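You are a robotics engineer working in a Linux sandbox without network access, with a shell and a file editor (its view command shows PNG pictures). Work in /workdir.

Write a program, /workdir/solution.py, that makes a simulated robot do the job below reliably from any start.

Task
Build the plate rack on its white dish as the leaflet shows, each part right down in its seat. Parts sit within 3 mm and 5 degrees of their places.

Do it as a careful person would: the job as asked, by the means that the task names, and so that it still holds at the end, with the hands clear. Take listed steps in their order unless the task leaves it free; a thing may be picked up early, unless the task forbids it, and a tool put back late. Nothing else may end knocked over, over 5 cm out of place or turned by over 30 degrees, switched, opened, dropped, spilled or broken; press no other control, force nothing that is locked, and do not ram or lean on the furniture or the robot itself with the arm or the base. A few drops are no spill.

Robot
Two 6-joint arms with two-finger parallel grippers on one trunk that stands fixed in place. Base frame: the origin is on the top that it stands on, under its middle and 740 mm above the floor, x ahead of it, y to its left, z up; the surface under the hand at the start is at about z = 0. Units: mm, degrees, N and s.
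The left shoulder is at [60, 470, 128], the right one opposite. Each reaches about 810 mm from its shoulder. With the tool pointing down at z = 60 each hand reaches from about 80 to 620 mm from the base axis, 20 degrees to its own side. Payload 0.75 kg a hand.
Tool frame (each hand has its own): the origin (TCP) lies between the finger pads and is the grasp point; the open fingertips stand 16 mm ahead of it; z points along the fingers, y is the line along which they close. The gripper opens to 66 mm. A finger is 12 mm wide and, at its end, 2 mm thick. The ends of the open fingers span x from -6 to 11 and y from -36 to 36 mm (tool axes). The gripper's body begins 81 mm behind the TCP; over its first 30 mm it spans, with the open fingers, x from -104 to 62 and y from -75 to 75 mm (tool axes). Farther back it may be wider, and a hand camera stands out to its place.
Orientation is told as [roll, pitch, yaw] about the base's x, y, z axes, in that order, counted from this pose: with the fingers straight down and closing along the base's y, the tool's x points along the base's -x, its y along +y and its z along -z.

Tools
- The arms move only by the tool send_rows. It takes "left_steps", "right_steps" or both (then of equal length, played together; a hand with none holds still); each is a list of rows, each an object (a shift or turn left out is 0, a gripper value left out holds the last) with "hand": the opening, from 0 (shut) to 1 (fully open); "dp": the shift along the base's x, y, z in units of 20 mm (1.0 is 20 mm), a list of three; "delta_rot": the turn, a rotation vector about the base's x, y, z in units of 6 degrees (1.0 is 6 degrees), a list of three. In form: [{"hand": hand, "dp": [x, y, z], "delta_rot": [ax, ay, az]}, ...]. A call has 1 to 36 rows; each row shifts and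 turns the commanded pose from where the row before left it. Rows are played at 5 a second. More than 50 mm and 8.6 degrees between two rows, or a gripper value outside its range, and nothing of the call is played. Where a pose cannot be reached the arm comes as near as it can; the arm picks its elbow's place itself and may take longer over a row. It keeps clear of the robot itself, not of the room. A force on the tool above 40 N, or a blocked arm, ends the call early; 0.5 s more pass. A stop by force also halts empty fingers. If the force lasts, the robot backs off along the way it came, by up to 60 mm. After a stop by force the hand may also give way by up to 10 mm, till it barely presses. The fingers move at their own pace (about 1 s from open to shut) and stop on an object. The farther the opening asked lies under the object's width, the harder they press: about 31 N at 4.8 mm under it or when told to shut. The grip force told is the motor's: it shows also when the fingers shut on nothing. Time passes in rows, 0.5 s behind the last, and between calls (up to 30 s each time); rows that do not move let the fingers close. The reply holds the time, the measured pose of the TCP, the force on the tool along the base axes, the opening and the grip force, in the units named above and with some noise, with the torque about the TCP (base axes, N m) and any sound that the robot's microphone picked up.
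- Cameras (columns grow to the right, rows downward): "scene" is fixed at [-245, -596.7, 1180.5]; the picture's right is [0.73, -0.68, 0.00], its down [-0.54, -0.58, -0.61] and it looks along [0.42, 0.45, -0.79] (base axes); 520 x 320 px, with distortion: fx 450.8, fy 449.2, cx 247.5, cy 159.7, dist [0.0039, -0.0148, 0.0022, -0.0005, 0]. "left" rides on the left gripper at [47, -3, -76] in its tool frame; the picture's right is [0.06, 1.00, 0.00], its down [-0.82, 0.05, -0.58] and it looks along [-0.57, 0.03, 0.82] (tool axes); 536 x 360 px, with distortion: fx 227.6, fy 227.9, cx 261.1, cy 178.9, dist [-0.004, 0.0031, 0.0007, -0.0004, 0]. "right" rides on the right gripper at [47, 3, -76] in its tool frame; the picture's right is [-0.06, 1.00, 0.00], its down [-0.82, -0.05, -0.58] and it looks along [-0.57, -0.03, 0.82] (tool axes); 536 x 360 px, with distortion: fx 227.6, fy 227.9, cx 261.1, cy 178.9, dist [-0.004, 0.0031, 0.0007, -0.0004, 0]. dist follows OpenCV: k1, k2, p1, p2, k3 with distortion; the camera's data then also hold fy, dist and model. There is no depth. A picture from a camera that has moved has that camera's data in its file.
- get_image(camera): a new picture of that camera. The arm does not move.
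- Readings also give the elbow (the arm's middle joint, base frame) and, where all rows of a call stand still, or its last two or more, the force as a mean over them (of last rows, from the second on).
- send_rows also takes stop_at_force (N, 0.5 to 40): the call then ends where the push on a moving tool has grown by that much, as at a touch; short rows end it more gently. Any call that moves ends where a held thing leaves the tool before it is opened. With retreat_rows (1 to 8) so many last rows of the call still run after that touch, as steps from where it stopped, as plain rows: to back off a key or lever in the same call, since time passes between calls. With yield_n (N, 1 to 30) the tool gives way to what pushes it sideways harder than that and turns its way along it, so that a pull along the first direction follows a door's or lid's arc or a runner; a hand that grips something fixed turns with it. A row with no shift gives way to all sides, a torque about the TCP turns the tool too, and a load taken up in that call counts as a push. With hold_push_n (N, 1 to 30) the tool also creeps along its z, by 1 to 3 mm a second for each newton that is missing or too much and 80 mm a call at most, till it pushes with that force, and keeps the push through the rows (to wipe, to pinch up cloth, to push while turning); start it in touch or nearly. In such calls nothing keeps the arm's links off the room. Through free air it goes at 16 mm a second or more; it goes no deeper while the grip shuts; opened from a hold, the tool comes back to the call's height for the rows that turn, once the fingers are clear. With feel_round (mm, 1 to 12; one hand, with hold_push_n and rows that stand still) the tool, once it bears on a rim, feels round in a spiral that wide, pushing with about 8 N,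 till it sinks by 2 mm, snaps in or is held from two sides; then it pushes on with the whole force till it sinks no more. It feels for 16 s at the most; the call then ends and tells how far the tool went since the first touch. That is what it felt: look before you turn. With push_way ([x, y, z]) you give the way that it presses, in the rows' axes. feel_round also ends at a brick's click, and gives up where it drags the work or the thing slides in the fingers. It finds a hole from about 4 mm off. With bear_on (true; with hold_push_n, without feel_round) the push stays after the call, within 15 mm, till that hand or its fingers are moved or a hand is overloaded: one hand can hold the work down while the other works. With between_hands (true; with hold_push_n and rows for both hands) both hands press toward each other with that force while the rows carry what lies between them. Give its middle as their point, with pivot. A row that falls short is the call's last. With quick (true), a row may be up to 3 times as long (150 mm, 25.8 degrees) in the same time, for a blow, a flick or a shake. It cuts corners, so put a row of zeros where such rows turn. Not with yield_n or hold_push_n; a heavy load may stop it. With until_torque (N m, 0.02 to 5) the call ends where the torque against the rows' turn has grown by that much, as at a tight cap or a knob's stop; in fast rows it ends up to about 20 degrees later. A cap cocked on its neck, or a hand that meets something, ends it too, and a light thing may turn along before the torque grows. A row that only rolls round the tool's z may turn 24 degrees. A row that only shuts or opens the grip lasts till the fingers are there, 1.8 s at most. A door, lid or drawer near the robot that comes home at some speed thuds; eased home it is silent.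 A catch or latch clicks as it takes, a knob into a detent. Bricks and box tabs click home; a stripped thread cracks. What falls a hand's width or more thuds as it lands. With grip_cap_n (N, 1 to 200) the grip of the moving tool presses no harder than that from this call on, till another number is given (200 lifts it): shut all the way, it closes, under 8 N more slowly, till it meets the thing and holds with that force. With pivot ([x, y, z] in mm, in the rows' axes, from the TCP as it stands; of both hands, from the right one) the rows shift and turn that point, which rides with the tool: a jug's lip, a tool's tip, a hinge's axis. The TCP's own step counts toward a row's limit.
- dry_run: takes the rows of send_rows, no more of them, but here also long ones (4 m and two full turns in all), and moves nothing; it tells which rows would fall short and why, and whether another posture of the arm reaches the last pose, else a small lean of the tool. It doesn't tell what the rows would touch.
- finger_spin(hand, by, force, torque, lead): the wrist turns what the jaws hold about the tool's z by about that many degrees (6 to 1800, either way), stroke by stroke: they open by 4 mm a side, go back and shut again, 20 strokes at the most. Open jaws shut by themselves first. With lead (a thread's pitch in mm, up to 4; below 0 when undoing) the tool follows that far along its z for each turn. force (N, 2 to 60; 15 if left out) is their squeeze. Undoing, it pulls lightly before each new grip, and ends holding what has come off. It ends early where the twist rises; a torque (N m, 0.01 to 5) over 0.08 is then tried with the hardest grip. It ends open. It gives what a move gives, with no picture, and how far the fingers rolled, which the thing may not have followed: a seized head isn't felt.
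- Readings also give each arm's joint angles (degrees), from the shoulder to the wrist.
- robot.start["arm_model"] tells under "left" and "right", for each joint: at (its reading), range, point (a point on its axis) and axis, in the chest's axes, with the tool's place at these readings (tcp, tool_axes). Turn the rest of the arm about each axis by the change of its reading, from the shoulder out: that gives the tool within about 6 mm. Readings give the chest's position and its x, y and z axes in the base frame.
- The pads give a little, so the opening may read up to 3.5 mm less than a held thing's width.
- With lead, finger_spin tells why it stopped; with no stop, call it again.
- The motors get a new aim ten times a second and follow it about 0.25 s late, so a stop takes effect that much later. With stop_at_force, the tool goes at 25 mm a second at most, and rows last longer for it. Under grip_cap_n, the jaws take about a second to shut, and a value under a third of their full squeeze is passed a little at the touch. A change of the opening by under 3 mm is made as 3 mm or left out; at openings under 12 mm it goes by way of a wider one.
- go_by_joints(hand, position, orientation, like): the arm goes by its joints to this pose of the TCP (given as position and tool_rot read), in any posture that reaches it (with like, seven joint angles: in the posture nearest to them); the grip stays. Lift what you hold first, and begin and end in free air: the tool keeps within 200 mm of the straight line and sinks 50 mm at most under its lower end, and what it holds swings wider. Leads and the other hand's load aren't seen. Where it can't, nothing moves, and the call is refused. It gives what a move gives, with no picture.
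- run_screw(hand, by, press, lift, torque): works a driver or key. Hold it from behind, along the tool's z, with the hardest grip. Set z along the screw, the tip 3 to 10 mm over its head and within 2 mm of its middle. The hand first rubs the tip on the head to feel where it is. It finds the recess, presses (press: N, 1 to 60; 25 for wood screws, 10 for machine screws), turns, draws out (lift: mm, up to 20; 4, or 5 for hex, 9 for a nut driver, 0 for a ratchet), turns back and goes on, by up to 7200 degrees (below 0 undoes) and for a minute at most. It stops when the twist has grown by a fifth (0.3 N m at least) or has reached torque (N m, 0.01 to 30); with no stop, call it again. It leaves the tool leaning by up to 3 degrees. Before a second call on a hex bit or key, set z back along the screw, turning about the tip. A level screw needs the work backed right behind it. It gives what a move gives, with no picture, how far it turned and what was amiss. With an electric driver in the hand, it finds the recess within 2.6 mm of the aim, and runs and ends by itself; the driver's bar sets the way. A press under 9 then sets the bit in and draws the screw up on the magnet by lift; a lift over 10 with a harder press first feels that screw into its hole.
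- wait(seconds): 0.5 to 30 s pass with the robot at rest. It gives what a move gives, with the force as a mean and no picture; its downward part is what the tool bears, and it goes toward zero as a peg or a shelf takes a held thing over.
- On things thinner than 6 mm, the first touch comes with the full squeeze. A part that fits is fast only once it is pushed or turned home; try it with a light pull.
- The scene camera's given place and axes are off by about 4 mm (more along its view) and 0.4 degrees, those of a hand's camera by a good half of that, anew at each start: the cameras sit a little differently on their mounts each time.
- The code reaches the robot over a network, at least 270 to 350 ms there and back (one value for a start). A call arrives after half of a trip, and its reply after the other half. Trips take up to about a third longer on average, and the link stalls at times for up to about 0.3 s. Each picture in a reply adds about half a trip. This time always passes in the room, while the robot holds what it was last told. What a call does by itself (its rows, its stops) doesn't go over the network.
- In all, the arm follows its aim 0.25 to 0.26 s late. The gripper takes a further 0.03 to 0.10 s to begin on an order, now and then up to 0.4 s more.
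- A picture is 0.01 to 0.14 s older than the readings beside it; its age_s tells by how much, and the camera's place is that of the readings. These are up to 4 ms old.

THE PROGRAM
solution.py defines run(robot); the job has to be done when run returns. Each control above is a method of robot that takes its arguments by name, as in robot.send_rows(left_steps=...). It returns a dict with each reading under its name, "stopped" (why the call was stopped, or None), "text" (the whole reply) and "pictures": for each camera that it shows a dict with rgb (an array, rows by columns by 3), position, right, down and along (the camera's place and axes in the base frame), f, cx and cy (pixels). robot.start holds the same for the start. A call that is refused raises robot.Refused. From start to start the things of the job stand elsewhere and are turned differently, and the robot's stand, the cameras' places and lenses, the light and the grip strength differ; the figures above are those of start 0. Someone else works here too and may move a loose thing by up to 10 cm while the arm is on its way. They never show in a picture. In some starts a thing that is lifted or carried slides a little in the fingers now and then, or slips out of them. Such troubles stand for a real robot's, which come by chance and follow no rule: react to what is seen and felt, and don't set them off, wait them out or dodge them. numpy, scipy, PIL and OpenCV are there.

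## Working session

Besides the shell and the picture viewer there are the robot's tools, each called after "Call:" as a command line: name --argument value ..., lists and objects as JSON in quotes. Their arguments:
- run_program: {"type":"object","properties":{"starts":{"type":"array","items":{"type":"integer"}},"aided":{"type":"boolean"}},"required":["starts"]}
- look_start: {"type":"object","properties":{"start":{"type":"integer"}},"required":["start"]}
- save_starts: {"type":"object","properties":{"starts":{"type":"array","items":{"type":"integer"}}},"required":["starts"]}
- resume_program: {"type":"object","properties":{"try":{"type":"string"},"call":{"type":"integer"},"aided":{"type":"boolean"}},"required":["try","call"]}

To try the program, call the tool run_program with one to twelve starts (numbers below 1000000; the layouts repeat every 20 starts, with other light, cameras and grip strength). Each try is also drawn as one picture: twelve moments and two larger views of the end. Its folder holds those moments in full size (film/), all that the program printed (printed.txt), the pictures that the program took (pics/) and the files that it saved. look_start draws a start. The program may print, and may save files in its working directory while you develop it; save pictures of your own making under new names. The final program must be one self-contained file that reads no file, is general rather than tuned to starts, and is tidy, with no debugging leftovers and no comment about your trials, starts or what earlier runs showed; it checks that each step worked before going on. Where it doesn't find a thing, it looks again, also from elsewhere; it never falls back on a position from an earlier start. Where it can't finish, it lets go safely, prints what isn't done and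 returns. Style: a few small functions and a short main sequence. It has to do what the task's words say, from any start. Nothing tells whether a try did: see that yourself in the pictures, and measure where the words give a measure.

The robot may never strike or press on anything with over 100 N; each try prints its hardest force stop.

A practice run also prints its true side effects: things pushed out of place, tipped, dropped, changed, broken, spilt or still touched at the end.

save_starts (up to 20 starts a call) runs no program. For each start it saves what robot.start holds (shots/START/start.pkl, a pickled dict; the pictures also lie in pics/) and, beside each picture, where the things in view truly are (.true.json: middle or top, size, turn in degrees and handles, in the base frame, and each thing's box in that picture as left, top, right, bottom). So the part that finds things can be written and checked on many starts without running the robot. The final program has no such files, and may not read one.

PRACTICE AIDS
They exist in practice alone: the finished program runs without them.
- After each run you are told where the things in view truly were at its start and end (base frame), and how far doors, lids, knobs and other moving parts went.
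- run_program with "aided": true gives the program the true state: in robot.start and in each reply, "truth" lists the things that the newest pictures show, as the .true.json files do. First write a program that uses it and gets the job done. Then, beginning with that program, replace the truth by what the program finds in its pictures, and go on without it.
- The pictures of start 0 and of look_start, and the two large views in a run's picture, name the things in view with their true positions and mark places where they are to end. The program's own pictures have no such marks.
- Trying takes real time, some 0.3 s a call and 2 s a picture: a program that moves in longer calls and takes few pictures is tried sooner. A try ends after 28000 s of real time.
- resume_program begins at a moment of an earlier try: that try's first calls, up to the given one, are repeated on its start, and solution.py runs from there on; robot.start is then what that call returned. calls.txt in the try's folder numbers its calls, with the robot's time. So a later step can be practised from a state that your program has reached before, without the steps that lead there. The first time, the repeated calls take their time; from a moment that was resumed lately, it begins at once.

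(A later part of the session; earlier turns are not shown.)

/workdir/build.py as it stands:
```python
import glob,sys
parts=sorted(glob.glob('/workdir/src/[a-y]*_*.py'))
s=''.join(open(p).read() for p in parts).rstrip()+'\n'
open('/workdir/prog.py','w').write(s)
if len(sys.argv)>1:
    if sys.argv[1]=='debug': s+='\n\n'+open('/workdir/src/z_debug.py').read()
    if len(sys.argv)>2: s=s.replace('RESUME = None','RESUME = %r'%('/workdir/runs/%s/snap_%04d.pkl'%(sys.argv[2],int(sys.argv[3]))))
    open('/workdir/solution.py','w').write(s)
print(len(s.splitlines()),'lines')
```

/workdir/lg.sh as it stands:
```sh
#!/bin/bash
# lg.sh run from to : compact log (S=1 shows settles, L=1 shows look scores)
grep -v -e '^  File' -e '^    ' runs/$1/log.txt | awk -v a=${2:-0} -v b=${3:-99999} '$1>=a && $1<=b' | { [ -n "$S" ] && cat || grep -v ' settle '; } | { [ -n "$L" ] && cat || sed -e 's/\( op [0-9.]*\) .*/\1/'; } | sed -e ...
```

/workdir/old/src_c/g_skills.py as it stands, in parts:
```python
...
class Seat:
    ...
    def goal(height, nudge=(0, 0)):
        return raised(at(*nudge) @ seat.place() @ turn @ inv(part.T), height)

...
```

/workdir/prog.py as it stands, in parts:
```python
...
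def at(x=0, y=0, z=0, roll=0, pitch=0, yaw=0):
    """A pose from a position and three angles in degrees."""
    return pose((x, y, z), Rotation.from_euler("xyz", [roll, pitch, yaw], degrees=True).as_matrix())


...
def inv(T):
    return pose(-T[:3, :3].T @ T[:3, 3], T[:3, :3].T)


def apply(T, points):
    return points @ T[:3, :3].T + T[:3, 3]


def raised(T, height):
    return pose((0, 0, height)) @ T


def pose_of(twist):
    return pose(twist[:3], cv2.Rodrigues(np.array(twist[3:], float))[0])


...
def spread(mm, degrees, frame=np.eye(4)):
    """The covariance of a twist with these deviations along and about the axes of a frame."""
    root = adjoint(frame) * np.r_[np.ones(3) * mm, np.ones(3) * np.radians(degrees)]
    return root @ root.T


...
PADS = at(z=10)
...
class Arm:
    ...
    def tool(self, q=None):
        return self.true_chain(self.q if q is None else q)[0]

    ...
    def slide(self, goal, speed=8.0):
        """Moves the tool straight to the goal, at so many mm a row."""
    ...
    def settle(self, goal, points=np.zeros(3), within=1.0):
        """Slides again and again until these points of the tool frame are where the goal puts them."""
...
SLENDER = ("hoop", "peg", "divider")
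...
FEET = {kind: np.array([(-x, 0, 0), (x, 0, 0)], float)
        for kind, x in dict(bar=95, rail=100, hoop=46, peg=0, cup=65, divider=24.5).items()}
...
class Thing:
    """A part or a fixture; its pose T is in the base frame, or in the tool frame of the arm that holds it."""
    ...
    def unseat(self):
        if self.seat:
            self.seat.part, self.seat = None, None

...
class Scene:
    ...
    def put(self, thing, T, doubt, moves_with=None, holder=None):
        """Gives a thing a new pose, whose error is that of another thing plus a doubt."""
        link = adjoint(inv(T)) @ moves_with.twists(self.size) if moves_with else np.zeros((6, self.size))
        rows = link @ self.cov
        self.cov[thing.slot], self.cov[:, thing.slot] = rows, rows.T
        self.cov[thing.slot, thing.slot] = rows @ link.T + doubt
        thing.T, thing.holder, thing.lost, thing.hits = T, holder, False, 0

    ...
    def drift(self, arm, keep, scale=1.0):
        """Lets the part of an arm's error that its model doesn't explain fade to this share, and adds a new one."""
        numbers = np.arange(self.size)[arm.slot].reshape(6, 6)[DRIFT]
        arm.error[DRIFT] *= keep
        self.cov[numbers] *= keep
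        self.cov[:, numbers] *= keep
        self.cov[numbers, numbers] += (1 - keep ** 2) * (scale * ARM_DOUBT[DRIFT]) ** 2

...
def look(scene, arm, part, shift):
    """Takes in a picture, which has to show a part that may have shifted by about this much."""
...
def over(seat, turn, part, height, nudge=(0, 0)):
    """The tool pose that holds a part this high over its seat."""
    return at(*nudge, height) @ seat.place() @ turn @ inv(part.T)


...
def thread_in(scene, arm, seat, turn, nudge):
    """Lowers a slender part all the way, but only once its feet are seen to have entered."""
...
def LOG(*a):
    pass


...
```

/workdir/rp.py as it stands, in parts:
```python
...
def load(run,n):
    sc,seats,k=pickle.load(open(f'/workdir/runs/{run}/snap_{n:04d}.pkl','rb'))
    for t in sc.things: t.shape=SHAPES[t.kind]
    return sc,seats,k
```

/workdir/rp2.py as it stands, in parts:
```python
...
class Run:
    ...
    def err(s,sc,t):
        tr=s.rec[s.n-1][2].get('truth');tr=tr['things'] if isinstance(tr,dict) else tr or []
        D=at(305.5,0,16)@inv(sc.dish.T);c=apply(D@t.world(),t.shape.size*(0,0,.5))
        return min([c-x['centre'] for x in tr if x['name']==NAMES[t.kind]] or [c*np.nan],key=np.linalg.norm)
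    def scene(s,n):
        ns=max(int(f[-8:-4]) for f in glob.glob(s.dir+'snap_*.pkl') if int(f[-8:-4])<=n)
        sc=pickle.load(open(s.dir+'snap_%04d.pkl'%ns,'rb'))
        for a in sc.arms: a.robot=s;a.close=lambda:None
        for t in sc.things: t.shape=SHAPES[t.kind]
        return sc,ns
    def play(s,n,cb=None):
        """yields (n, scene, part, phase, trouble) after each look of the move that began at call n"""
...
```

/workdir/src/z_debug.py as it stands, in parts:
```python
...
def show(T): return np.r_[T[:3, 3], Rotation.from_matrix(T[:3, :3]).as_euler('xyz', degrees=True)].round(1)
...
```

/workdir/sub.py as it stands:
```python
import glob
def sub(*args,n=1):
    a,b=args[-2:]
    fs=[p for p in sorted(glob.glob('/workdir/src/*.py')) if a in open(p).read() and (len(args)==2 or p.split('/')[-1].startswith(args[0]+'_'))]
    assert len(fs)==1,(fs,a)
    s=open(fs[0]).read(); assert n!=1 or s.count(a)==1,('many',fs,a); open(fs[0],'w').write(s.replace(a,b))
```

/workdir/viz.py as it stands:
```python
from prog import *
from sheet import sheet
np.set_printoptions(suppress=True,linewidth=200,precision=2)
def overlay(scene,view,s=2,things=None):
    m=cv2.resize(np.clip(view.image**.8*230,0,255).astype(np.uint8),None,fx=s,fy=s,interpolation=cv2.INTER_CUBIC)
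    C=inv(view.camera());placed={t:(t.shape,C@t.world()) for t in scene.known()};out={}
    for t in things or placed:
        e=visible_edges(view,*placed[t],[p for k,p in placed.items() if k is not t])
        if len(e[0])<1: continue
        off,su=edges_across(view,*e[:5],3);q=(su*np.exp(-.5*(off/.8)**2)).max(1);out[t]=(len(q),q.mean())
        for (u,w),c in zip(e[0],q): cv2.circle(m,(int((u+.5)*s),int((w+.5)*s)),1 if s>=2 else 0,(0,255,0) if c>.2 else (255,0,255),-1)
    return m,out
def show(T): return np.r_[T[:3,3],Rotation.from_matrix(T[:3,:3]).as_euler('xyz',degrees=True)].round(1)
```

```bash
cd /workdir && export OMP_NUM_THREADS=1 && cat w1.py; ./lg.sh 018_start24 260 300 | cut -c1-220
```

```text
from rp2 import *
r=Run(sys.argv[1]); tiles=[]
last=[]
_p=Arm.picture
def pic(a): last[:]=[_p(a)]; return last[0]
Arm.picture=pic
_fs=Scene.follow_slip
def fs(sc,view,part):
    T=part.T.copy(); _fs(sc,view,part)
    if not np.allclose(T,part.T): print('   slip',show(T),'->',show(part.T))
Scene.follow_slip=fs
for m,sc,part,phase,tr in r.play(int(sys.argv[2])):
    print(m,phase,part.kind,show(part.T),'err',r.err(sc,part).round(1),tr or '')
    if part.holder and len(tiles)<6:
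        v=last[0]; s=4
        im=cv2.resize(np.clip(v.image**.8*230,0,255).astype(np.uint8),None,fx=s,fy=s,interpolation=cv2.INTER_CUBIC)
        e=visible_edges(v,*sc.placed(v,[part])[0],sc.placed(v,sc.known(part)))
        off,su=edges_across(v,*e[:5],3);q=(su*np.exp(-.5*(off/.8)**2)).max(1)
        for (u,w),c in zip(e[0],q): cv2.circle(im,(int((u+.5)*s),int((w+.5)*s)),2,(0,255,0) if c>.2 else (255,0,255),-1)
        tiles.append(im[50*s:270*s,225*s:285*s])
    if len(tiles)>=6: break
cv2.imwrite('v/m.jpg',np.hstack(tiles)[:,:,::-1])
260 576 look l [313.1 72.9 195.9 -154.3 -0.4 179.7] op 66.1  hoop [313 50.8 52.9 0.3 0.2 -1 ] dish: [0.3 53.9 36.8 0.3 0.2 -0.5] true [306 55 103] yaw -90.0 tilt 0 err [-0.1 -1.4 -0.9]
260 576 check hoop 1.1 -0.6 1 lean 0.3
260 576 > next_move
260 576 === move hoop 8 left grip 0
260 576 > approach
260 576 travel room 27 height 160 2
262 580 look l [298.4 239.7 162.6 -154.9 -0.1 179.6] op 66.1  hoop [298.6 222 20.4 3.4 0.3 -0.6] dish: [-15.2 224.7 4.5 3.5 0.3 -0.2] true [291 224 69] yaw -90.0 tilt 0 err [-0.5 -2.3 0.7]
265 585 look l [299.2 228.1 143.2 -158.6 -0.6 179.6] op 21.6  hoop [298.7 222.6 20.5 3.8 0.5 -0.8] dish: [-15.4 224.6 4.5 3.8 0.5 -0.4] true [291 224 69] yaw -90.0 tilt 0 err [-0.5 -2.7 0.8]
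267 588 look l [299.3 219.6 124.1 -158.6 -0.4 178.9] op 21.6  hoop [298.9 222.3 20.4 3.9 0.4 -0.7] dish: [-15.4 224.5 4.5 3.9 0.3 -0.3] true [291 224 69] yaw -90.0 tilt 0 err [-0.6 -2.9 0.7]
267 588 > grasp
268 590 > lift
270 594 look l [297.9 220 170.7 -158.9 -0.7 179.2] op 2.8  hoop held [-2.6 41.6 93.5 -154.6 1.2 -179.9] dish: [-15.2 227.4 52.6 4.4 -0.5 -0 ] true [290 223 120] yaw -90.0 tilt 2 err [-0.1 0.6 -2.2]
270 594 > insert
270 594 travel room 21 height 191 2
272 598 look l [313.9 84 199 -154.5 -0.9 179.3] op 2.5  hoop held [-1.9 40.9 93.3 -155.1 0.4 -179.9] dish: [0.6 82.9 81.1 -0.6 0.5 -0.2] true [306 85 150] yaw -90.0 tilt 1 err [0.6 -1.7 -3.5]
274 602 look l [312.8 84.6 189.4 -155 -0.5 179.7] op 2.5  hoop held [-1.7 40.7 92.8 -155.2 0.2 -179.9] dish: [0.2 84.5 72 -0.1 0.2 0 ] true [306 88 140] yaw -90.0 tilt 1 err [-0.1 -3.4 -2.7]
276 604 look l [312.9 83.5 181.3 -155.3 -0.4 179.5] op 2.5  hoop held [-1.7 40.7 92.5 -155.2 0.2 -179.9] dish: [0.5 83.9 64.3 0.1 0.1 -0.1] true [306 87 132] yaw -90.0 tilt 1 err [0.1 -3.1 -2.4]
278 609 look l [312.4 81 171.5 -154.3 0.2 179.6] op 2.5  hoop held [-0.9 40.5 92 -155.3 -0.4 -179.9] dish: [0 79.9 54.9 -1 0.2 -0.3] true [305 86 123] yaw -90.0 tilt 3 err [0.7 -5.2 -2.7]
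278 609 entered [4.9 17.4] 20.5
279 609 look l [312.4 80.8 171.4 -154.2 0.2 179.6] op 2.5  hoop held [-0.9 40.9 91 -155 -0.5 -179.9] dish: [0 80.5 55.6 -0.7 0.2 -0.3] true [305 86 123] yaw -90.0 tilt 3 err [0.7 -4.9 -2.1]
279 609 after lower [4.4 18.1]
281 613 look l [311.9 82.1 184.1 -154.6 0.2 179.6] op 2.2  hoop held [-1.1 40.7 90.7 -155.2 -0.4 -179.8] dish: [-0.4 82.5 68.6 -0.5 0.1 -0.4] true [305 87 136] yaw -90.0 tilt 2 err [0.2 -4.1 -2 ]
286 621 look l [312.6 83 187.4 -155 0.5 179.9] op 2.2  hoop held [-1.2 40.5 90.2 -155.3 -0.2 -179.9] dish: [0.9 84.1 72.5 -0.2 -0.3 0.1] true [306 88 139] yaw -90.0 tilt 3 err [0.1 -3.8 -1.2]
288 624 look l [312.2 82.8 177.7 -155.5 0.1 -179.8] op 2.2  hoop held [-1.3 40.4 89.7 -155.3 -0.2 -179.9] dish: [-0.1 84.8 63.3 0.2 -0.1 0.4] true [305 89 130] yaw -89.0 tilt 3 err [0.4 -4.4 -1.4]
290 628 look l [313.1 78.6 170.2 -154.2 0.7 -180 ] op 2.0  hoop held [0.5 40.4 90.2 -155.4 -1 -179.8] dish: [0 78.5 55.3 -1.1 0.1 -0.2] true [306 87 123] yaw -90.0 tilt 5 err [-0.4 -7.5 -2.4]
290 628 entered [6.3 17.7] 20.5
291 628 look l [313.1 78.5 170 -154.2 0.8 180 ] op 2.0  hoop held [0.6 40 91 -155.7 -1.2 -179.7] dish: [-0.1 77.8 54.6 -1.5 0.1 -0.5] true [306 87 123] yaw -90.0 tilt 5 err [-0.4 -7.9 -3.1]
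291 628 after lower [7.1 17.1]
293 633 look l [311.9 80.9 183.2 -154.8 0.3 179.6] op 2.0  hoop held [0 39.9 90 -155.7 -1.4 -179.7] dish: [-1.6 81.6 68.7 -0.8 0.8 -0.9] true [304 89 136] yaw -90.0 tilt 4 err [0.6 -6.7 -1.9]
295 636 look l [311.8 83.3 184.3 -155.7 1.1 -179.6] op 2.0  hoop held [0.2 39.5 89.2 -156 -1.4 -179.8] dish: [-0.5 85.2 70.6 -0.2 0.1 -0 ] true [305 91 137] yaw -89.0 tilt 5 err [0 -5.6 -1 ]
298 640 look l [312.9 83.8 177.2 -156.2 1.3 -179.7] op 2.0  hoop held [0.4 39.2 88.7 -156.2 -1.5 -179.7] dish: [0.5 86.5 64.1 0.1 -0.1 -0.2] true [306 92 130] yaw -89.0 tilt 6 err [-0.1 -5.6 -0.5]
```

```bash
cd /workdir && export OMP_NUM_THREADS=1 && sed -e 's/im\[50\*s:270\*s,225\*s:285\*s\]/im[40*s:260*s,X0*s:(X0+110)*s]/' -e 's/^last=\[\]/last=[];X0=int(sys.argv[3])/' -e 's/>=6/>=4/; s/<6/<4/' w1.py > w2.py && python w2.py 018_start24 260 250
```

```text
262 approach hoop [298.6 222.1  20.    0.1   0.3  -0.2] err [-0.4  0.4  0.3] 
265 approach hoop [299.  222.1  20.1   0.1   0.2  -0.2] err [-0.4  0.4  0.3] 
267 approach hoop [299.1 222.   20.    0.1   0.2  -0.2] err [-0.5  0.4  0.2] 
270 lift hoop [  -2.4   38.    93.1 -156.8    0.9 -179.8] err [-0.  -0.6 -0.8] 
272 insert hoop [  -1.8   40.    92.3 -155.5    0.3 -179.8] err [ 0.5 -1.8 -2.6] 
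274 insert hoop [  -1.6   40.1   92.3 -155.5    0.1 -179.7] err [-0.1 -3.6 -2.3] 
276 insert hoop [  -1.5   40.1   92.3 -155.5   -0.  -179.7] err [ 0.1 -3.4 -2.3] 
```

View /workdir/v/m.jpg

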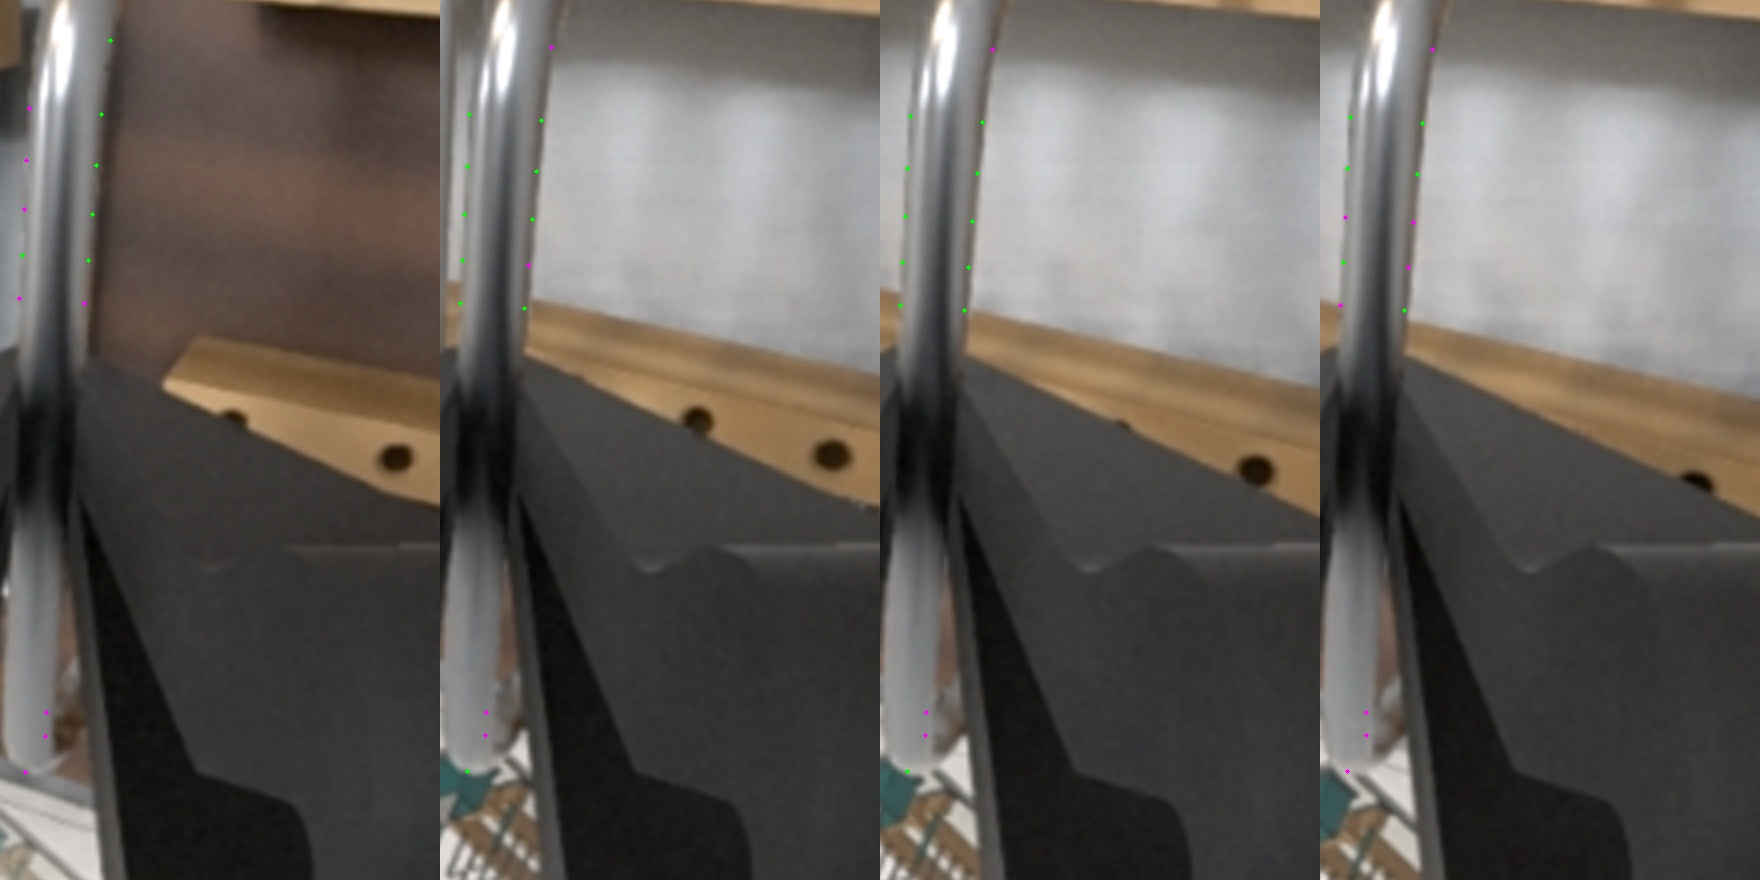

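```bash
cd /workdir && export OMP_NUM_THREADS=1 && sed -i -e 's/im\[40\*s:260\*s,X0\*s:(X0+110)\*s\]/im[0*s:110*s,X0*s:(X0+170)*s]/' -e 's/np.hstack(tiles)/np.vstack([np.hstack(tiles[:2]),np.hstack(tiles[2:])])/' w2.py && python w2.py 018_start24 260 190 >/dev/null
```

```text
(no output)
```

View /workdir/v/m.jpg

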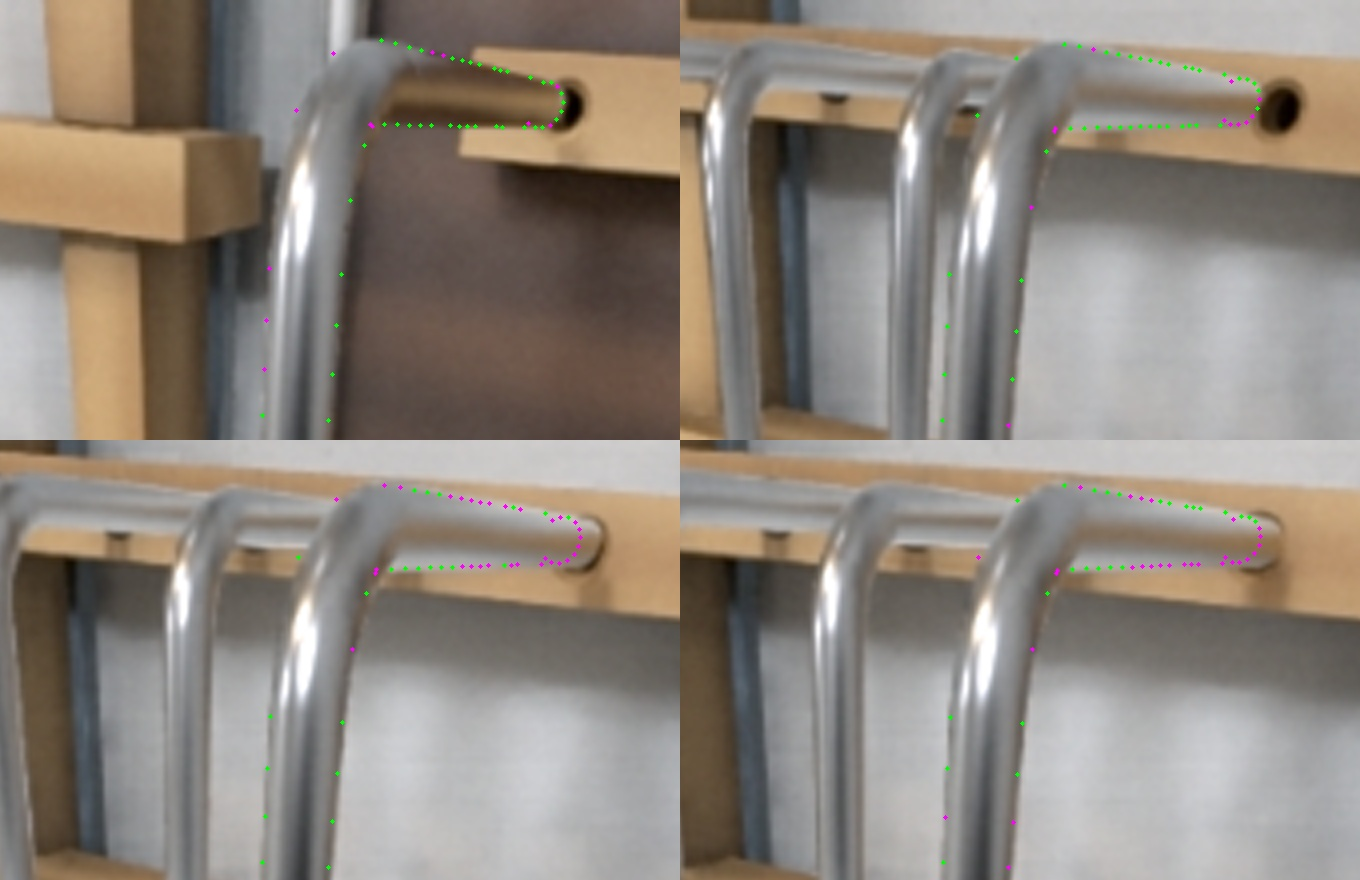

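```bash
cd /workdir && export OMP_NUM_THREADS=1 && cat > z1.py <<'EOF'
import sys,pickle,glob,collections,numpy as np
D=collections.defaultdict(list)
for run in sorted(glob.glob('runs/01[678]_*')):
    try: rec=pickle.load(open(run+'/rec.pkl','rb'))
    except Exception: continue
    row=collections.defaultdict(list)
    for l in open(run+'/log.txt'):
        w=l.split()
        if '=== move' in l: kind,side=w[4],w[-3]
        if '> grasp' in l:
            o=rec[int(w[0])][2]; row[kind].append(o[side+'_opening']); f=o[side+'_finger_force']
    print(run[5:], ' | '.join(k[:3]+' '+' '.join('%.1f'%x for x in v) for k,v in row.items()))
EOF
python z1.py | cut -c1-230
```

```text
016_start1 
016_start2 
016_start3 
016_start4 
016_start5 
016_start6 
016_start8 
016_start9 
017_start0 bar 17.3 17.6 | rai 15.7 15.7 | hoo 4.6 4.6 4.6 4.6 4.6 4.6 4.6 2.7 4.6 2.2 | peg 8.6 8.4 8.4 8.6 8.4 | cup 55.1 | div 3.0
017_start10 bar 17.4 17.4 | rai 15.5 15.5 | hoo 4.4 4.4 4.4 4.4 2.6 4.4 4.4 4.4 | peg 8.5 8.5 8.5 8.5 8.5 8.5 | cup 55.1 | div 3.0
017_start14 bar 17.7 39.4 17.7 | rai 15.7 15.7 | hoo 4.6 4.6 4.6 4.6 4.6 4.6 4.6 4.6 4.6 4.6 4.6 2.9 4.6 | peg 8.7 9.0 8.7 8.7 8.7 | cup 55.4 55.4 | div 3.2
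017_start3 bar 17.4 17.4 | rai 15.6 15.7 | hoo 4.6 4.6 4.6 4.6 4.6 4.6 4.6 4.6 4.6 | peg 8.5 8.5 8.5 8.5 8.5 | cup 55.2 | div 2.8
018_start22 
018_start24 bar 17.4 17.4 | rai 15.7 15.7 | hoo 4.5 4.5 4.5 4.5 2.8 4.5 4.5
018_start27 bar 17.0 17.3 | rai 15.7 15.7 | hoo 4.5 4.5
018_start28 bar 17.5 17.5 | rai 15.6 15.8 | hoo 4.6 4.6 4.6 4.6
018_start31 bar 17.4 17.4 | rai 15.6 15.6 | hoo 4.4 4.4 4.4 2.8 4.4 2.8 4.4 4.4 4.4 | peg 8.4 8.4 8.4 8.4 8.4 8.4 | cup 2.2 | div 2.8
018_start32 bar 17.4 17.1 | rai 15.6 15.6 | hoo 4.5 2.9 4.5 4.5 4.5 3.0 4.5 4.5 4.5 4.5 2.9 | peg 8.5 8.5 8.5 8.5 8.5 8.5 | cup 2.2 | div 2.9
018_start33 bar 17.5 17.5 | rai 15.6 15.6 | hoo 4.6 4.6 4.6 4.6 4.6 4.6 4.6 4.6 4.6 4.6 | peg 8.7 8.7 8.7 8.7 8.7 8.7 8.7
018_start34 bar 17.4 39.0 17.4 | rai 15.6 15.6 | hoo 4.5 4.5 4.5 4.5 3.0 4.5 4.5 4.5 4.5 4.5 4.5 | peg 8.4 8.7 8.4 8.4 8.4 8.4 | cup 2.1 | div 2.7
018_start36 bar 17.6 17.6 | rai 15.7 15.7 15.7 | hoo 4.6 4.6 3.0 4.6 4.6 4.6 4.6 4.6 4.6 4.6 4.6 | peg 8.6 8.6 8.6 8.6 8.6 8.6 | cup 2.4 | div 3.0
018_start37 bar 17.4 17.4 | rai 15.5 15.5 | hoo 4.4 4.4 4.4 4.4 4.4 2.7 2.7 4.4 | peg 8.4 8.4 8.4 8.4 8.4 8.4 | cup 2.1 | div 2.7
018_start38 bar 17.5 17.5 | rai 15.5 15.8 15.8 | hoo 4.5 4.5 4.5 4.5 4.5 4.5 4.5 4.5 4.5 4.5 4.5 4.5 | peg 8.5 8.5 8.5 8.5 8.5 8.5 | cup 2.2 | div 2.8
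018_start39 bar 17.6 17.6 | rai 15.6 15.6 | hoo 4.7 4.7 4.7 4.7 2.7 4.7 4.7 4.7 4.7 | peg 8.6 8.6 8.6 8.6 8.6 8.6 | cup 2.3 | div 2.7
```

```bash
cd /workdir && export OMP_NUM_THREADS=1 && cat > z2.py <<'EOF'
"""replay of hoop moves; in-hand roll histories with different roll doubts"""
from rp2 import *
lo=float(sys.argv[1])
def doubt(self, amount, _d=Thing.doubt):
    if self.holder and self.kind=='hoop':
        return spread(amount * np.array([1, 0.1, .15]), [max(amount,lo), amount*1.5, amount*0.2], inv(self.T) @ PADS)
    return _d(self,amount)
Thing.doubt=doubt
E=[]
for run in sys.argv[2:]:
    r=Run('018_start'+run)
    for n,k in r.moves:
        if r.log[k].split()[4]!='hoop': continue
        s=''; z=[]
        for m,sc,part,phase,tr in r.play(n):
            if phase in('lift','insert'):
                e=r.err(sc,part); z.append(e[1]); s+=' %.1f(%.1f)'%(show(part.T)[3]%360-205,e[1])
            if tr: s+=' %d TROUBLE'%m
            if len(z)>=6: break
        if len(z)>=4:
            E.append(z[:4]); 
            if np.abs(z[:4]).max()>1.3: print(run,n,s,flush=True)
E=np.array(E); print(len(E),'mean',E.mean(0).round(2),'sd',E.std(0).round(2),'mad',np.median(abs(E-np.median(E,0)),0).round(2))
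EOF
(python z2.py 0.2 24 27 28 31 32 33 34 > /tmp/a.txt &  python z2.py 0.8 24 27 28 31 32 33 34 > /tmp/b.txt; wait); cat /tmp/a.txt; echo; cat /tmp/b.txt
```

```text
24 142  -0.4(2.1) -0.5(-1.4) -0.5(-1.1) -0.5(-1.1) -0.4(-1.8) -0.3(-0.8)
24 174  -0.8(1.5) -0.9(-1.0) -0.9(-1.0) -0.9(-0.7) -0.9(-1.2) -0.7(-1.5)
24 232  0.7(1.9) 0.7(-0.7) 0.7(-1.0) 0.7(-0.6) 0.7(-0.7) 0.9(-0.2)
24 260  -1.8(-0.6) -0.5(-1.8) -0.5(-3.6) -0.5(-3.4) -0.4(-5.6) 0.2(-5.3)
27 134  0.0(1.9) 0.0(-1.5) 0.0(-0.7) 0.0(-1.1) 0.1(-0.9) 0.5(-1.1)
27 162  0.8(2.3) 0.6(-1.5) 0.7(-1.1) 0.6(-1.0) 0.9(-4.6) 1.3(-4.2)
28 179  1.5(1.3) 1.4(-1.6) 1.6(-1.1) 1.6(-1.4) 1.7(-2.0) 2.0(-1.0)
28 209  1.6(1.3) 1.7(-1.4) 1.5(-1.7) 1.5(-2.1) 1.5(-1.6) 1.8(-1.1)
28 234  0.4(0.5) 0.0(-1.3) 0.0(-1.6) 0.0(-1.3) 0.0(-1.8) 0.1(-2.2)
31 152  1.1(2.5) 1.2(-0.3) 1.2(-0.9) 1.2(-0.9) 1.3(-0.6) 1.4(-1.2)
31 184  0.2(2.4) 0.1(-1.4) 0.0(-1.0) 0.0(-1.7) 0.0(-1.7) 0.4(-1.1)
31 212  0.4(0.8) 0.4(-1.4) 0.5(-1.6) 0.5(-1.7) 0.5(-2.1) 0.6(-1.9)
31 239  0.8(1.8) 0.9(-1.8) 0.9(-2.0) 1.0(-1.9) 0.9(-1.0) 1.0(-1.6)
31 311  1.1(0.0) 1.0(-2.0) 1.0(-1.2) 1.0(-1.7) 1.0(-1.6) 1.0(-1.7)
32 133  0.1(2.3) 0.2(-1.3) 0.1(-1.4) -0.9(-0.6) -0.7(-1.1) -0.2(-0.5)
32 179  0.7(2.0) 0.5(-1.1) 0.5(-0.6) 0.5(-1.2) 0.5(-1.4) 0.7(-0.8)
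32 209  0.7(2.6) 0.8(-0.9) 0.9(-1.2) 0.9(-0.8) 0.8(-0.7) 1.0(-0.7)
32 307  -0.1(3.7) 0.3(-1.1) 0.4(-0.7) 0.5(-0.4) 0.5(-1.0) 0.7(-1.0)
33 135  0.8(1.5) 1.0(-1.9) 1.0(-2.1) 1.0(-2.2) 1.0(-1.8) 1.6(-1.4)
33 182  2.4(4.1) 2.4(-0.2) 2.4(0.2) 2.3(-0.2) 2.3(-0.0) 2.6(-0.9)
33 212  0.7(1.6) 0.8(-0.8) 0.7(-0.9) 0.7(-1.2) 0.6(-0.5) 0.5(-0.6)
33 277  1.0(3.0) 1.2(-1.3) 1.2(-1.3) 1.2(-1.1) 1.2(-1.3) 1.3(-1.0)
34 184  0.3(2.2) 0.5(-0.6) 0.4(-0.4) 0.4(-0.8) 0.5(0.8) 0.9(1.0)
34 212  0.7(2.1) 0.4(-0.4) 0.4(-0.5) 0.3(-0.8) 0.3(-0.7) 0.3(-0.8)
34 237  0.3(2.8) 0.3(-0.3) 0.3(-0.6) 0.2(-0.4) 0.3(-0.9) 0.5(-0.7)
34 323  -1.5(0.3) -1.7(-1.4) -1.8(-0.9) -1.7(-1.3) -1.7(-1.2) -1.6(-0.8)
34 352  0.3(3.0) 0.2(-1.4) 0.3(-1.4) 0.3(-1.5) 0.3(-0.8) 0.3(-0.7)
35 mean [ 1.57 -1.1  -1.11 -1.15] sd [1.12 0.53 0.62 0.63] mad [0.81 0.24 0.28 0.33]

24 142  -0.4(2.1) -0.5(-1.4) -0.5(-1.0) -0.5(-1.1) -0.3(-1.7) -0.2(-0.7)
24 174  -0.7(1.5) -0.9(-1.0) -0.9(-1.0) -0.9(-0.7) -0.9(-1.1) -0.5(-1.4)
24 232  0.7(1.8) 0.7(-0.7) 0.7(-1.0) 0.7(-0.6) 0.8(-0.6) 1.0(-0.1)
24 260  -1.8(-0.7) -0.5(-1.7) 1.0(-2.4) 1.6(-1.8) 1.6(-4.0) 2.9(-3.1)
27 134  0.0(1.9) 0.0(-1.5) 0.0(-0.7) 0.0(-1.0) 0.2(-0.8) 0.7(-0.9)
27 162  0.8(2.3) 0.6(-1.5) 0.7(-1.1) 0.6(-1.0) 1.0(-4.5) 0.9(-4.6)
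28 179  1.5(1.3) 1.4(-1.6) 1.6(-1.1) 1.6(-1.4) 1.9(-1.7) 2.3(-0.8)
28 209  1.6(1.3) 1.7(-1.4) 1.5(-1.7) 1.5(-2.1) 1.6(-1.5) 1.9(-1.0)
28 234  0.3(0.5) 0.0(-1.3) 0.1(-1.6) 0.0(-1.3) 0.0(-1.8) 0.1(-2.2)
31 152  1.1(2.5) 1.2(-0.3) 1.2(-0.8) 1.3(-0.9) 1.4(-0.5) 1.6(-1.1)
31 184  0.2(2.4) 0.1(-1.4) 0.0(-1.0) 0.0(-1.7) 0.1(-1.7) 0.5(-0.9)
31 212  0.4(0.8) 0.4(-1.4) 0.5(-1.6) 0.5(-1.7) 0.6(-2.0) 0.7(-1.8)
31 239  0.8(1.8) 0.9(-1.8) 0.9(-2.0) 1.0(-1.9) 0.9(-1.0) 1.0(-1.6)
31 311  1.1(0.0) 1.0(-2.0) 1.1(-1.2) 1.0(-1.7) 1.0(-1.6) 1.0(-1.7)
32 133  0.1(2.3) 0.2(-1.3) 0.1(-1.4) 0.1(-0.6) 0.5(-0.6) 1.1(0.2)
32 179  0.7(2.0) 0.5(-1.1) 0.5(-0.6) 0.5(-1.2) 0.5(-1.3) 0.8(-0.7)
32 209  0.7(2.6) 0.8(-0.9) 0.9(-1.2) 0.9(-0.8) 0.8(-0.7) 1.1(-0.7)
32 307  -0.1(3.7) 0.3(-1.1) 0.4(-0.7) 0.5(-0.4) 0.5(-0.9) 0.6(-1.2)
33 135  0.8(1.8) 1.0(-1.8) 0.9(-2.1) 1.0(-2.2) 1.3(-1.7) 1.9(-1.1)
33 182  2.4(4.1) 2.4(-0.2) 2.4(0.2) 2.3(-0.2) 2.2(-0.1) 2.6(-0.9)
33 212  0.7(1.6) 0.8(-0.8) 0.7(-1.0) 0.7(-1.3) 0.5(-0.7) 0.4(-0.8)
33 277  1.0(3.0) 1.2(-1.3) 1.3(-1.2) 1.3(-1.1) 1.3(-1.3) 1.3(-1.0)
34 184  0.3(2.2) 0.5(-0.6) 0.4(-0.4) 0.4(-0.8) 0.6(0.9) 1.0(1.1)
34 212  0.7(2.1) 0.4(-0.5) 0.4(-0.6) 0.2(-0.8) 0.2(-0.8) 0.2(-0.8)
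34 237  0.3(2.9) 0.3(-0.3) 0.3(-0.5) 0.2(-0.3) 0.3(-0.8) 0.6(-0.5)
34 323  1.3(2.7) 1.2(1.2) -0.5(0.3) -1.6(-1.1) -1.6(-0.9) -1.5(-0.6)
34 352  0.3(3.0) 0.2(-1.4) 0.3(-1.4) 0.3(-1.5) 0.3(-0.8) 0.3(-0.7)
35 mean [ 1.65 -1.01 -1.03 -1.1 ] sd [1.11 0.64 0.55 0.5 ] mad [0.84 0.3  0.31 0.3 ]
```

```bash
cd /workdir && export OMP_NUM_THREADS=1 && cat > e2.py <<'EOF'
from sub import sub
sub('''            slide, roll = (0.15, 1) if self.kind == "hoop" else (1, 0.2)
            return spread(amount * np.array([1, 0.1, slide]), amount * np.array([roll, 1.5, 0.2]), inv(self.T) @ PADS)
''','''            slide, roll = (0.15 * amount, max(amount, 0.7)) if self.kind == "hoop" else (amount, 0.2 * amount)
            return spread((amount, 0.1 * amount, slide), (roll, 1.5 * amount, 0.2 * amount), inv(self.T) @ PADS)
''')
sub('''        self.opening = reply[self.side + "_opening"]
''','''        self.opening, self.push = reply[self.side + "_opening"], reply[self.side + "_ft_force"][2]
''')
sub('''            miss = np.linalg.norm((apply(self.tool(), points) - apply(goal, points)) * (1, 1, 0.3), axis=-1).max()
''','''            miss = np.linalg.norm((apply(self.tool(), points) - apply(goal, points)) * (1, 1, 0.5), axis=-1).max()
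''')
sub('''    def feel_down(self):''','''    def sink_to(self, goal, points):
        """Like settle, but the tool doesn't go back up, since it would then swerve on its further way down."""
        for tries in range(6):
            self.slide(raised(goal, min(0, self.tool()[2, 3] - goal[2, 3] - 0.3)))
            miss = apply(self.tool(), points) - apply(goal, points)
            LOG('  sink', miss.ravel())
            if np.linalg.norm(miss[:, :2], axis=1).max() < 0.9 + 0.15 * tries or miss[:, 2].min() < -3:
                return

    def feel_down(self):''')
sub('''def lower(arm, goal):
    """Lowers the tool till it is at the goal or sinks no more."""
''','''def line_up(scene, arm, seat, turn, nudge):
    """Brings the feet of the held part down to just over their places, by sight."""
    part = arm.held
    for height in (14, 8):
        arm.slide(over(seat, turn, part, seat.depth + height, nudge))
        look(scene, arm, part, 0.2)
    arm.sink_to(over(seat, turn, part, seat.depth + 4, nudge), apply(part.T, FEET[part.kind]))


def lower(arm, goal, force=np.inf):
    """Lowers the tool till it is at the goal, sinks no more or bears this force."""
''')
sub('''        if arm.tool()[2, 3] - goal[2, 3] < 1.2 or before - arm.tool()[2, 3] < 0.8:
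''','''        LOG('  lower', (arm.tool()[:3, 3] - goal[:3, 3]), arm.push)
        if arm.tool()[2, 3] - goal[2, 3] < 1.2 or before - arm.tool()[2, 3] < 0.8 or arm.push > force:
''')
sub('''def thread_in(scene, arm, seat, turn, nudge):
    """Lowers a slender part all the way, but only once its feet are seen to have entered."""
    part = arm.held
    arm.slide(over(seat, turn, part, seat.depth - 11, nudge), speed=2.5)
    look(scene, arm, part, 0.5)
    LOG('entered', np.round(seat.miss(part), 1), seat.depth)
    if seat.miss(part)[1] < seat.depth - 4:
        lower(arm, over(seat, turn, part, 0))
''','''def thread_in(arm, seat, turn, nudge):
    """Lowers a slender part in short steps, and no farther if its feet bear on the rim."""
    for depth in (2, 5.5, 9):
        arm.slide(over(seat, turn, arm.held, seat.depth - depth, nudge), speed=2.5)
        LOG('entered', depth, np.round(seat.miss(arm.held), 1), arm.push)
        if arm.push > 4:
            return
    lower(arm, over(seat, turn, arm.held, 0), 5)
''')
sub('''        for height in (12, 5):
            arm.settle(over(seat, turn, part, seat.depth + height, nudge), apply(part.T, FEET[part.kind]))
            look(scene, arm, part, 0.2)
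        arm.settle(over(seat, turn, part, seat.depth + 5, nudge), apply(part.T, FEET[part.kind]))
        if part.kind in SLENDER and seat.depth > 11:
            thread_in(scene, arm, seat, turn, nudge)
''','''        line_up(scene, arm, seat, turn, nudge)
        if part.kind in SLENDER and seat.depth > 11:
            thread_in(arm, seat, turn, nudge)
''')
sub('''        arm.slide(raised(arm.tool(), max(5, seat.depth + 12 - seat.miss(part)[1])))
        scene.drift(arm, 0, 2.5)
        look(scene, arm, part, 1)
''','''        arm.slide(raised(arm.tool(), max(5, seat.depth + 22 - seat.miss(part)[1])))
        scene.drift(arm, 0, 2.5)
        look(scene, arm, part, 1.5)
''')
sub('''    look(scene, arm, part, 2)
    arm.move = move
''','''    look(scene, arm, part, 0.7 if part.seat else 2)
    arm.move = move
''')
sub('''@ at(z=-9), 5.8)''','''@ at(z=-10), 5.8)''')
sub('''    part.unseat()
    scene.put(part, pose_of(off)''','''    LOG('  grasp off', off[:3], np.degrees(off[3:]), 'op', arm.opening)
    part.unseat()
    scene.put(part, pose_of(off)''')
EOF
python e2.py && python build.py && grep -n "guess" runs/018_start22/log.txt | cut -c1-150 | head -30; cat u1.py
```

```text
1576 lines
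16:  26    65   guess dish 0.22 167 [303.7   0.7  21.7  -0.9   2.5   1.9]
17:  26    65   guess dish 0.11 -18 [296.6 -50.3  -4.9  -5.8   4.4   1.4]
18:  26    65   guess dish 0.11 170 [303.7   0.7  21.7  -0.9   2.5   1.9]
19:  26    65   guess dish 0.11 -49 [ 301.2   78.6   20.5    0.8   -2.6 -178. ]
20:  26    65   guess dish 0.08 -142 [298.6 188.7  18.4  -3.9   0.2   3.1]
21:  26    65   guess dish 0.08 171 [305.9 -10.8  26.7  -2.1   2.3   2.4]
22:  26    65   guess dish 0.02 102 [322.8  16.2  32.4   7.6  -1.4   4.6]
24:  26    65   guess dish 0.22 174 [314.7  -1.5  15.7  -0.3  -0.8  -4. ]
25:  26    65   guess dish 0.17 330 [317.7  15.6  17.    0.3  -0.4  -3.9]
26:  26    65   guess dish 0.13 325 [331.5  -7.9  14.3  -1.9  -0.9  -4.1]
27:  26    65   guess dish 0.1 326 [330.4  -1.8   9.9  -0.1  -0.4  -3.7]
28:  26    65   guess dish 0.09 330 [318.   15.4  17.1   0.3  -0.5  -4. ]
29:  26    65   guess dish 0.07 315 [332.3 -11.7  17.2  -3.1  -1.2  -4.4]
30:  26    65   guess dish 0.06 16 [345.4 262.   21.5   2.9   5.3 171.9]
31:  26    65   guess dish 0 178 [314.7  -1.5  15.7  -0.3  -0.8  -4. ]
32:  26    65   guess dish 0 326 [330.4  -1.9  10.   -0.1  -0.4  -3.7]
33:  26    65   guess dish 0 325 [328.7   2.4  12.1  -2.6   0.6  -2.8]
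34:  26    65   guess dish 0 329 [317.7  15.6  17.    0.3  -0.4  -3.9]
35:  26    65   guess dish 0 318 [321.7   5.5  21.7  -0.6   3.2   2. ]
36:  26    65   guess dish 0 323 [336.2  -1.1  23.7   0.3  -0.   -2. ]
38:  26    65   guess hoop stand 0.25 388 [295.  312.8  15.2   0.3   1.   -0.4]
39:  26    65   guess hoop stand 0.25 386 [295.  310.7  15.2   0.2   1.1  -0.5]
40:  26    65   guess hoop stand 0.21 374 [295.  310.7  15.5  -0.3  -1.1 179.5]
41:  26    65   guess hoop stand 0.19 193 [294.4 271.9  13.9   0.5  -1.5 179.3]
42:  26    65   guess hoop stand 0.13 -114 [401.5  13.6  10.2  -1.5   1.   -0.4]
43:  26    65   guess hoop stand 0.1 -172 [401.1 -63.8  11.4  -2.9  -0.1  -0.6]
44:  26    65   guess hoop stand 0.07 386 [295.9 315.9  16.1  -1.    0.  179.5]
46:  26    65   guess peg stand 0.34 207 [ 450.6 -315.8   18.5   -0.1    0.2   89.5]
47:  26    65   guess peg stand 0.28 211 [ 450.9 -314.6   16.     1.    -0.2  -90.5]
48:  26    65   guess peg stand 0.25 211 [ 450.1 -315.1   17.     0.6   -0.2  -90.6]
from viz import *
import prog,pickle,sys,time,types,json,os
NAMES = dict(bar='cross bar', rail='long rail', hoop='plate hoop', peg='glass peg', cup='cutlery cup', divider='cup divider')
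def setup(s):
    L=pickle.load(open(f'runs/008_start{s}/log.pkl','rb'))
    sc=Scene(types.SimpleNamespace(start=L[0]),THINGS);A=dict(zip(('left','right'),sc.arms));views=[]
    for e in L[1:]:
        a=A[e['side']];a.q=e['q'];a.opening=e['opening'];views.append(View(e['pic'],a))
    return sc,[v for k,v in enumerate(views) if k%9 in (0,1,2,3,4,5)]
def truth(s): return json.load(open(f'shots/{s}/pics/000_scene.true.json'))['things']
def errors(sc,s):
    tr=truth(s);D=at(305.6,-.7,16)@inv(sc.things[0].T);o={}
    for t in sc.known():
        if t.kind in NAMES:
            c=apply(D@t.world(),t.shape.size*(0,0,.5));o.setdefault(t.kind,[]).append(min((c-x['centre'] for x in tr if x['name']==NAMES[t.kind]),key=np.linalg.norm))
    return ' '.join('%s %s'%(k,' '.join('%.1f,%.1f,%.1f'%tuple(e) for e in (v if k in('bar','rail') else [np.mean(v,0)])))+('(%.1f)'%np.abs(v-np.mean(v,0)).max() if len(v)>2 else '') for k,v in o.items())
if __name__=='__main__':
  for s in map(int,sys.argv[1:]):
    sc,views=setup(s)
    def vf(scene,spots):
        if len(spots)==12: return views
        print('   more views asked');return views
    prog.views_from=vf
    if os.environ.get('V'): prog.LOG=lambda *a: print(*[show(x) if getattr(x,'shape',0)==(4,4) else x for x in a])
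    t0=time.time();survey(sc);print('start',s,round(time.time()-t0),'lost',[t.kind for t in sc.things if t.lost],errors(sc,s),flush=True)
    for t in sc.things:
        if t.kind=='bar': print('   bar',show(t.T))
    pickle.dump(sc,open(f'v/sc{s}.pkl','wb'))
```

Call:
save_starts --starts '[22,24,27,28,31,32,33,34,36,37,38,39]'

```text
shots/22: start.pkl, pics/000_scene.true.json, pics/000_right.true.json, pics/000_left.true.json
shots/24: start.pkl, pics/000_scene.true.json, pics/000_right.true.json, pics/000_left.true.json
shots/27: start.pkl, pics/000_scene.true.json, pics/000_right.true.json, pics/000_left.true.json
shots/28: start.pkl, pics/000_scene.true.json, pics/000_right.true.json, pics/000_left.true.json
shots/31: start.pkl, pics/000_scene.true.json, pics/000_right.true.json, pics/000_left.true.json
shots/32: start.pkl, pics/000_scene.true.json, pics/000_right.true.json, pics/000_left.true.json
shots/33: start.pkl, pics/000_scene.true.json, pics/000_right.true.json, pics/000_left.true.json
shots/34: start.pkl, pics/000_scene.true.json, pics/000_right.true.json, pics/000_left.true.json
shots/36: start.pkl, pics/000_scene.true.json, pics/000_right.true.json, pics/000_left.true.json
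shots/37: start.pkl, pics/000_scene.true.json, pics/000_right.true.json, pics/000_left.true.json
shots/38: start.pkl, pics/000_scene.true.json, pics/000_right.true.json, pics/000_left.true.json
shots/39: start.pkl, pics/000_scene.true.json, pics/000_right.true.json, pics/000_left.true.json
```

```bash
cd /workdir && grep -n "guess" runs/018_start22/log.txt | grep divider | cut -c1-150 | head -30; for r in runs/018_*; do echo $r $(awk '$1<=30' $r/log.txt | grep "guess divider stand" | awk '{print $7}' | sort -n | tail -4 | tr '\n' ' '); done
```

```text
55:  26    65   guess divider stand 0.28 37 [ 294.6 -367.6   16.7    3.4    0.3   89.5]
56:  26    65   guess divider stand 0.28 -18 [564.5  49.4  15.1  -5.8   1.1  77.7]
57:  26    65   guess divider stand 0.24 36 [ 293.3 -366.4   14.6    4.2    0.1   89.8]
58:  26    65   guess divider stand 0.17 -10 [559.9  35.1  22.6  -4.8   0.7  76.1]
59:  26    65   guess divider stand 0.17 -18 [495.9 117.   18.2  -0.1  -2.  -88.6]
60:  26    65   guess divider stand 0.16 18 [423.4 385.9  16.5   1.2  -5.2  90.5]
61:  26    65   guess divider stand 0.16 14 [424.2 374.9  16.    6.4  -0.8 -89.4]
74:  38   138   guess divider stand 0.1 12 [ 295.5 -373.6   15.2    0.9    0.6   88.5]
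75:  38   138   guess divider stand 0.1 2 [510.3  30.1  15.6  -1.8   2.6  85. ]
88:  50   174   guess divider stand 0.3 17 [ 299.2 -368.4   16.6   -1.9   -0.6  -90.9]
89:  50   174   guess divider stand 0.16 8 [425.9 387.2  18.   -0.2   5.7 -90.6]
90:  50   174   guess divider stand 0.1 3 [450.1  59.9  14.5  -0.4   7.4  89.4]
91:  50   174   guess divider stand 0.04 10 [499.2 225.9  15.6 -10.4  -3.8  91.9]
92:  50   174   guess divider stand 0.03 0 [498.  -60.5  11.2   2.3   3.  -85.2]
93:  50   174   guess divider stand 0.03 7 [498.9 -71.4  20.    7.1   4.7 -90. ]
106:  62   223   guess divider stand 0.3 12 [ 296.1 -367.9   15.7   -4.    -0.3  -90.5]
107:  62   223   guess divider stand 0.13 9 [494.3 -80.5  14.   -5.7  -3.5 -90.5]
108:  62   223   guess divider stand 0.12 13 [421.7 228.2  14.    4.    1.7  91. ]
109:  62   223   guess divider stand 0.1 1 [420.2 207.7  14.3   6.2   3.5  89.9]
110:  62   223   guess divider stand 0.1 13 [422.1 237.1  23.5   6.4  -0.7  89.2]
123:  74   270   guess divider stand 0.23 -14 [ 568.6   48.1   17.     9.1   -1.5 -103. ]
124:  74   270   guess divider stand 0.22 -11 [ 493.3 -132.1   13.4    7.3   -2.4   89.1]
125:  74   270   guess divider stand 0.21 8 [494.1 -58.1  14.6   6.3  -7.6  89.5]
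126:  74   270   guess divider stand 0.21 -19 [ 441.6 -129.3   15.1    9.    -2.3   88.9]
127:  74   270   guess divider stand 0.15 -8 [ 564.5   36.1   22.8    9.2   -0.6 -105.3]
128:  74   270   guess divider stand 0.15 14 [ 296.6 -372.9   14.2   -1.    -1.7  -90.5]
129:  74   270   guess divider stand 0.14 -14 [ 569.9   53.7   14.1    7.8   -0.8 -103.1]
130:  74   270   guess divider stand 0.1 -7 [513.6  91.7  13.   -2.4   5.8 -86.2]
143:  86   307   guess divider stand 0.32 18 [ 296.2 -369.5   16.1    3.7    0.4   90. ]
144:  86   307   guess divider stand 0.16 2 [482.1 387.4  17.1  -0.5   8.6 -90.6]
runs/018_start22 14 18 36 37
runs/018_start24 13 19 70 70
runs/018_start27 -9 35 81 82
runs/018_start28 -6 7 33 56
runs/018_start31 -23 -6 38 42
runs/018_start32 12 30 70 70
runs/018_start33 4 15 60 64
runs/018_start34 -13 -12 62 62
runs/018_start36 -21 -13 71 73
runs/018_start37 -3 12 54 54
runs/018_start38 -1 19 69 69
runs/018_start39 -15 16 42 52
```

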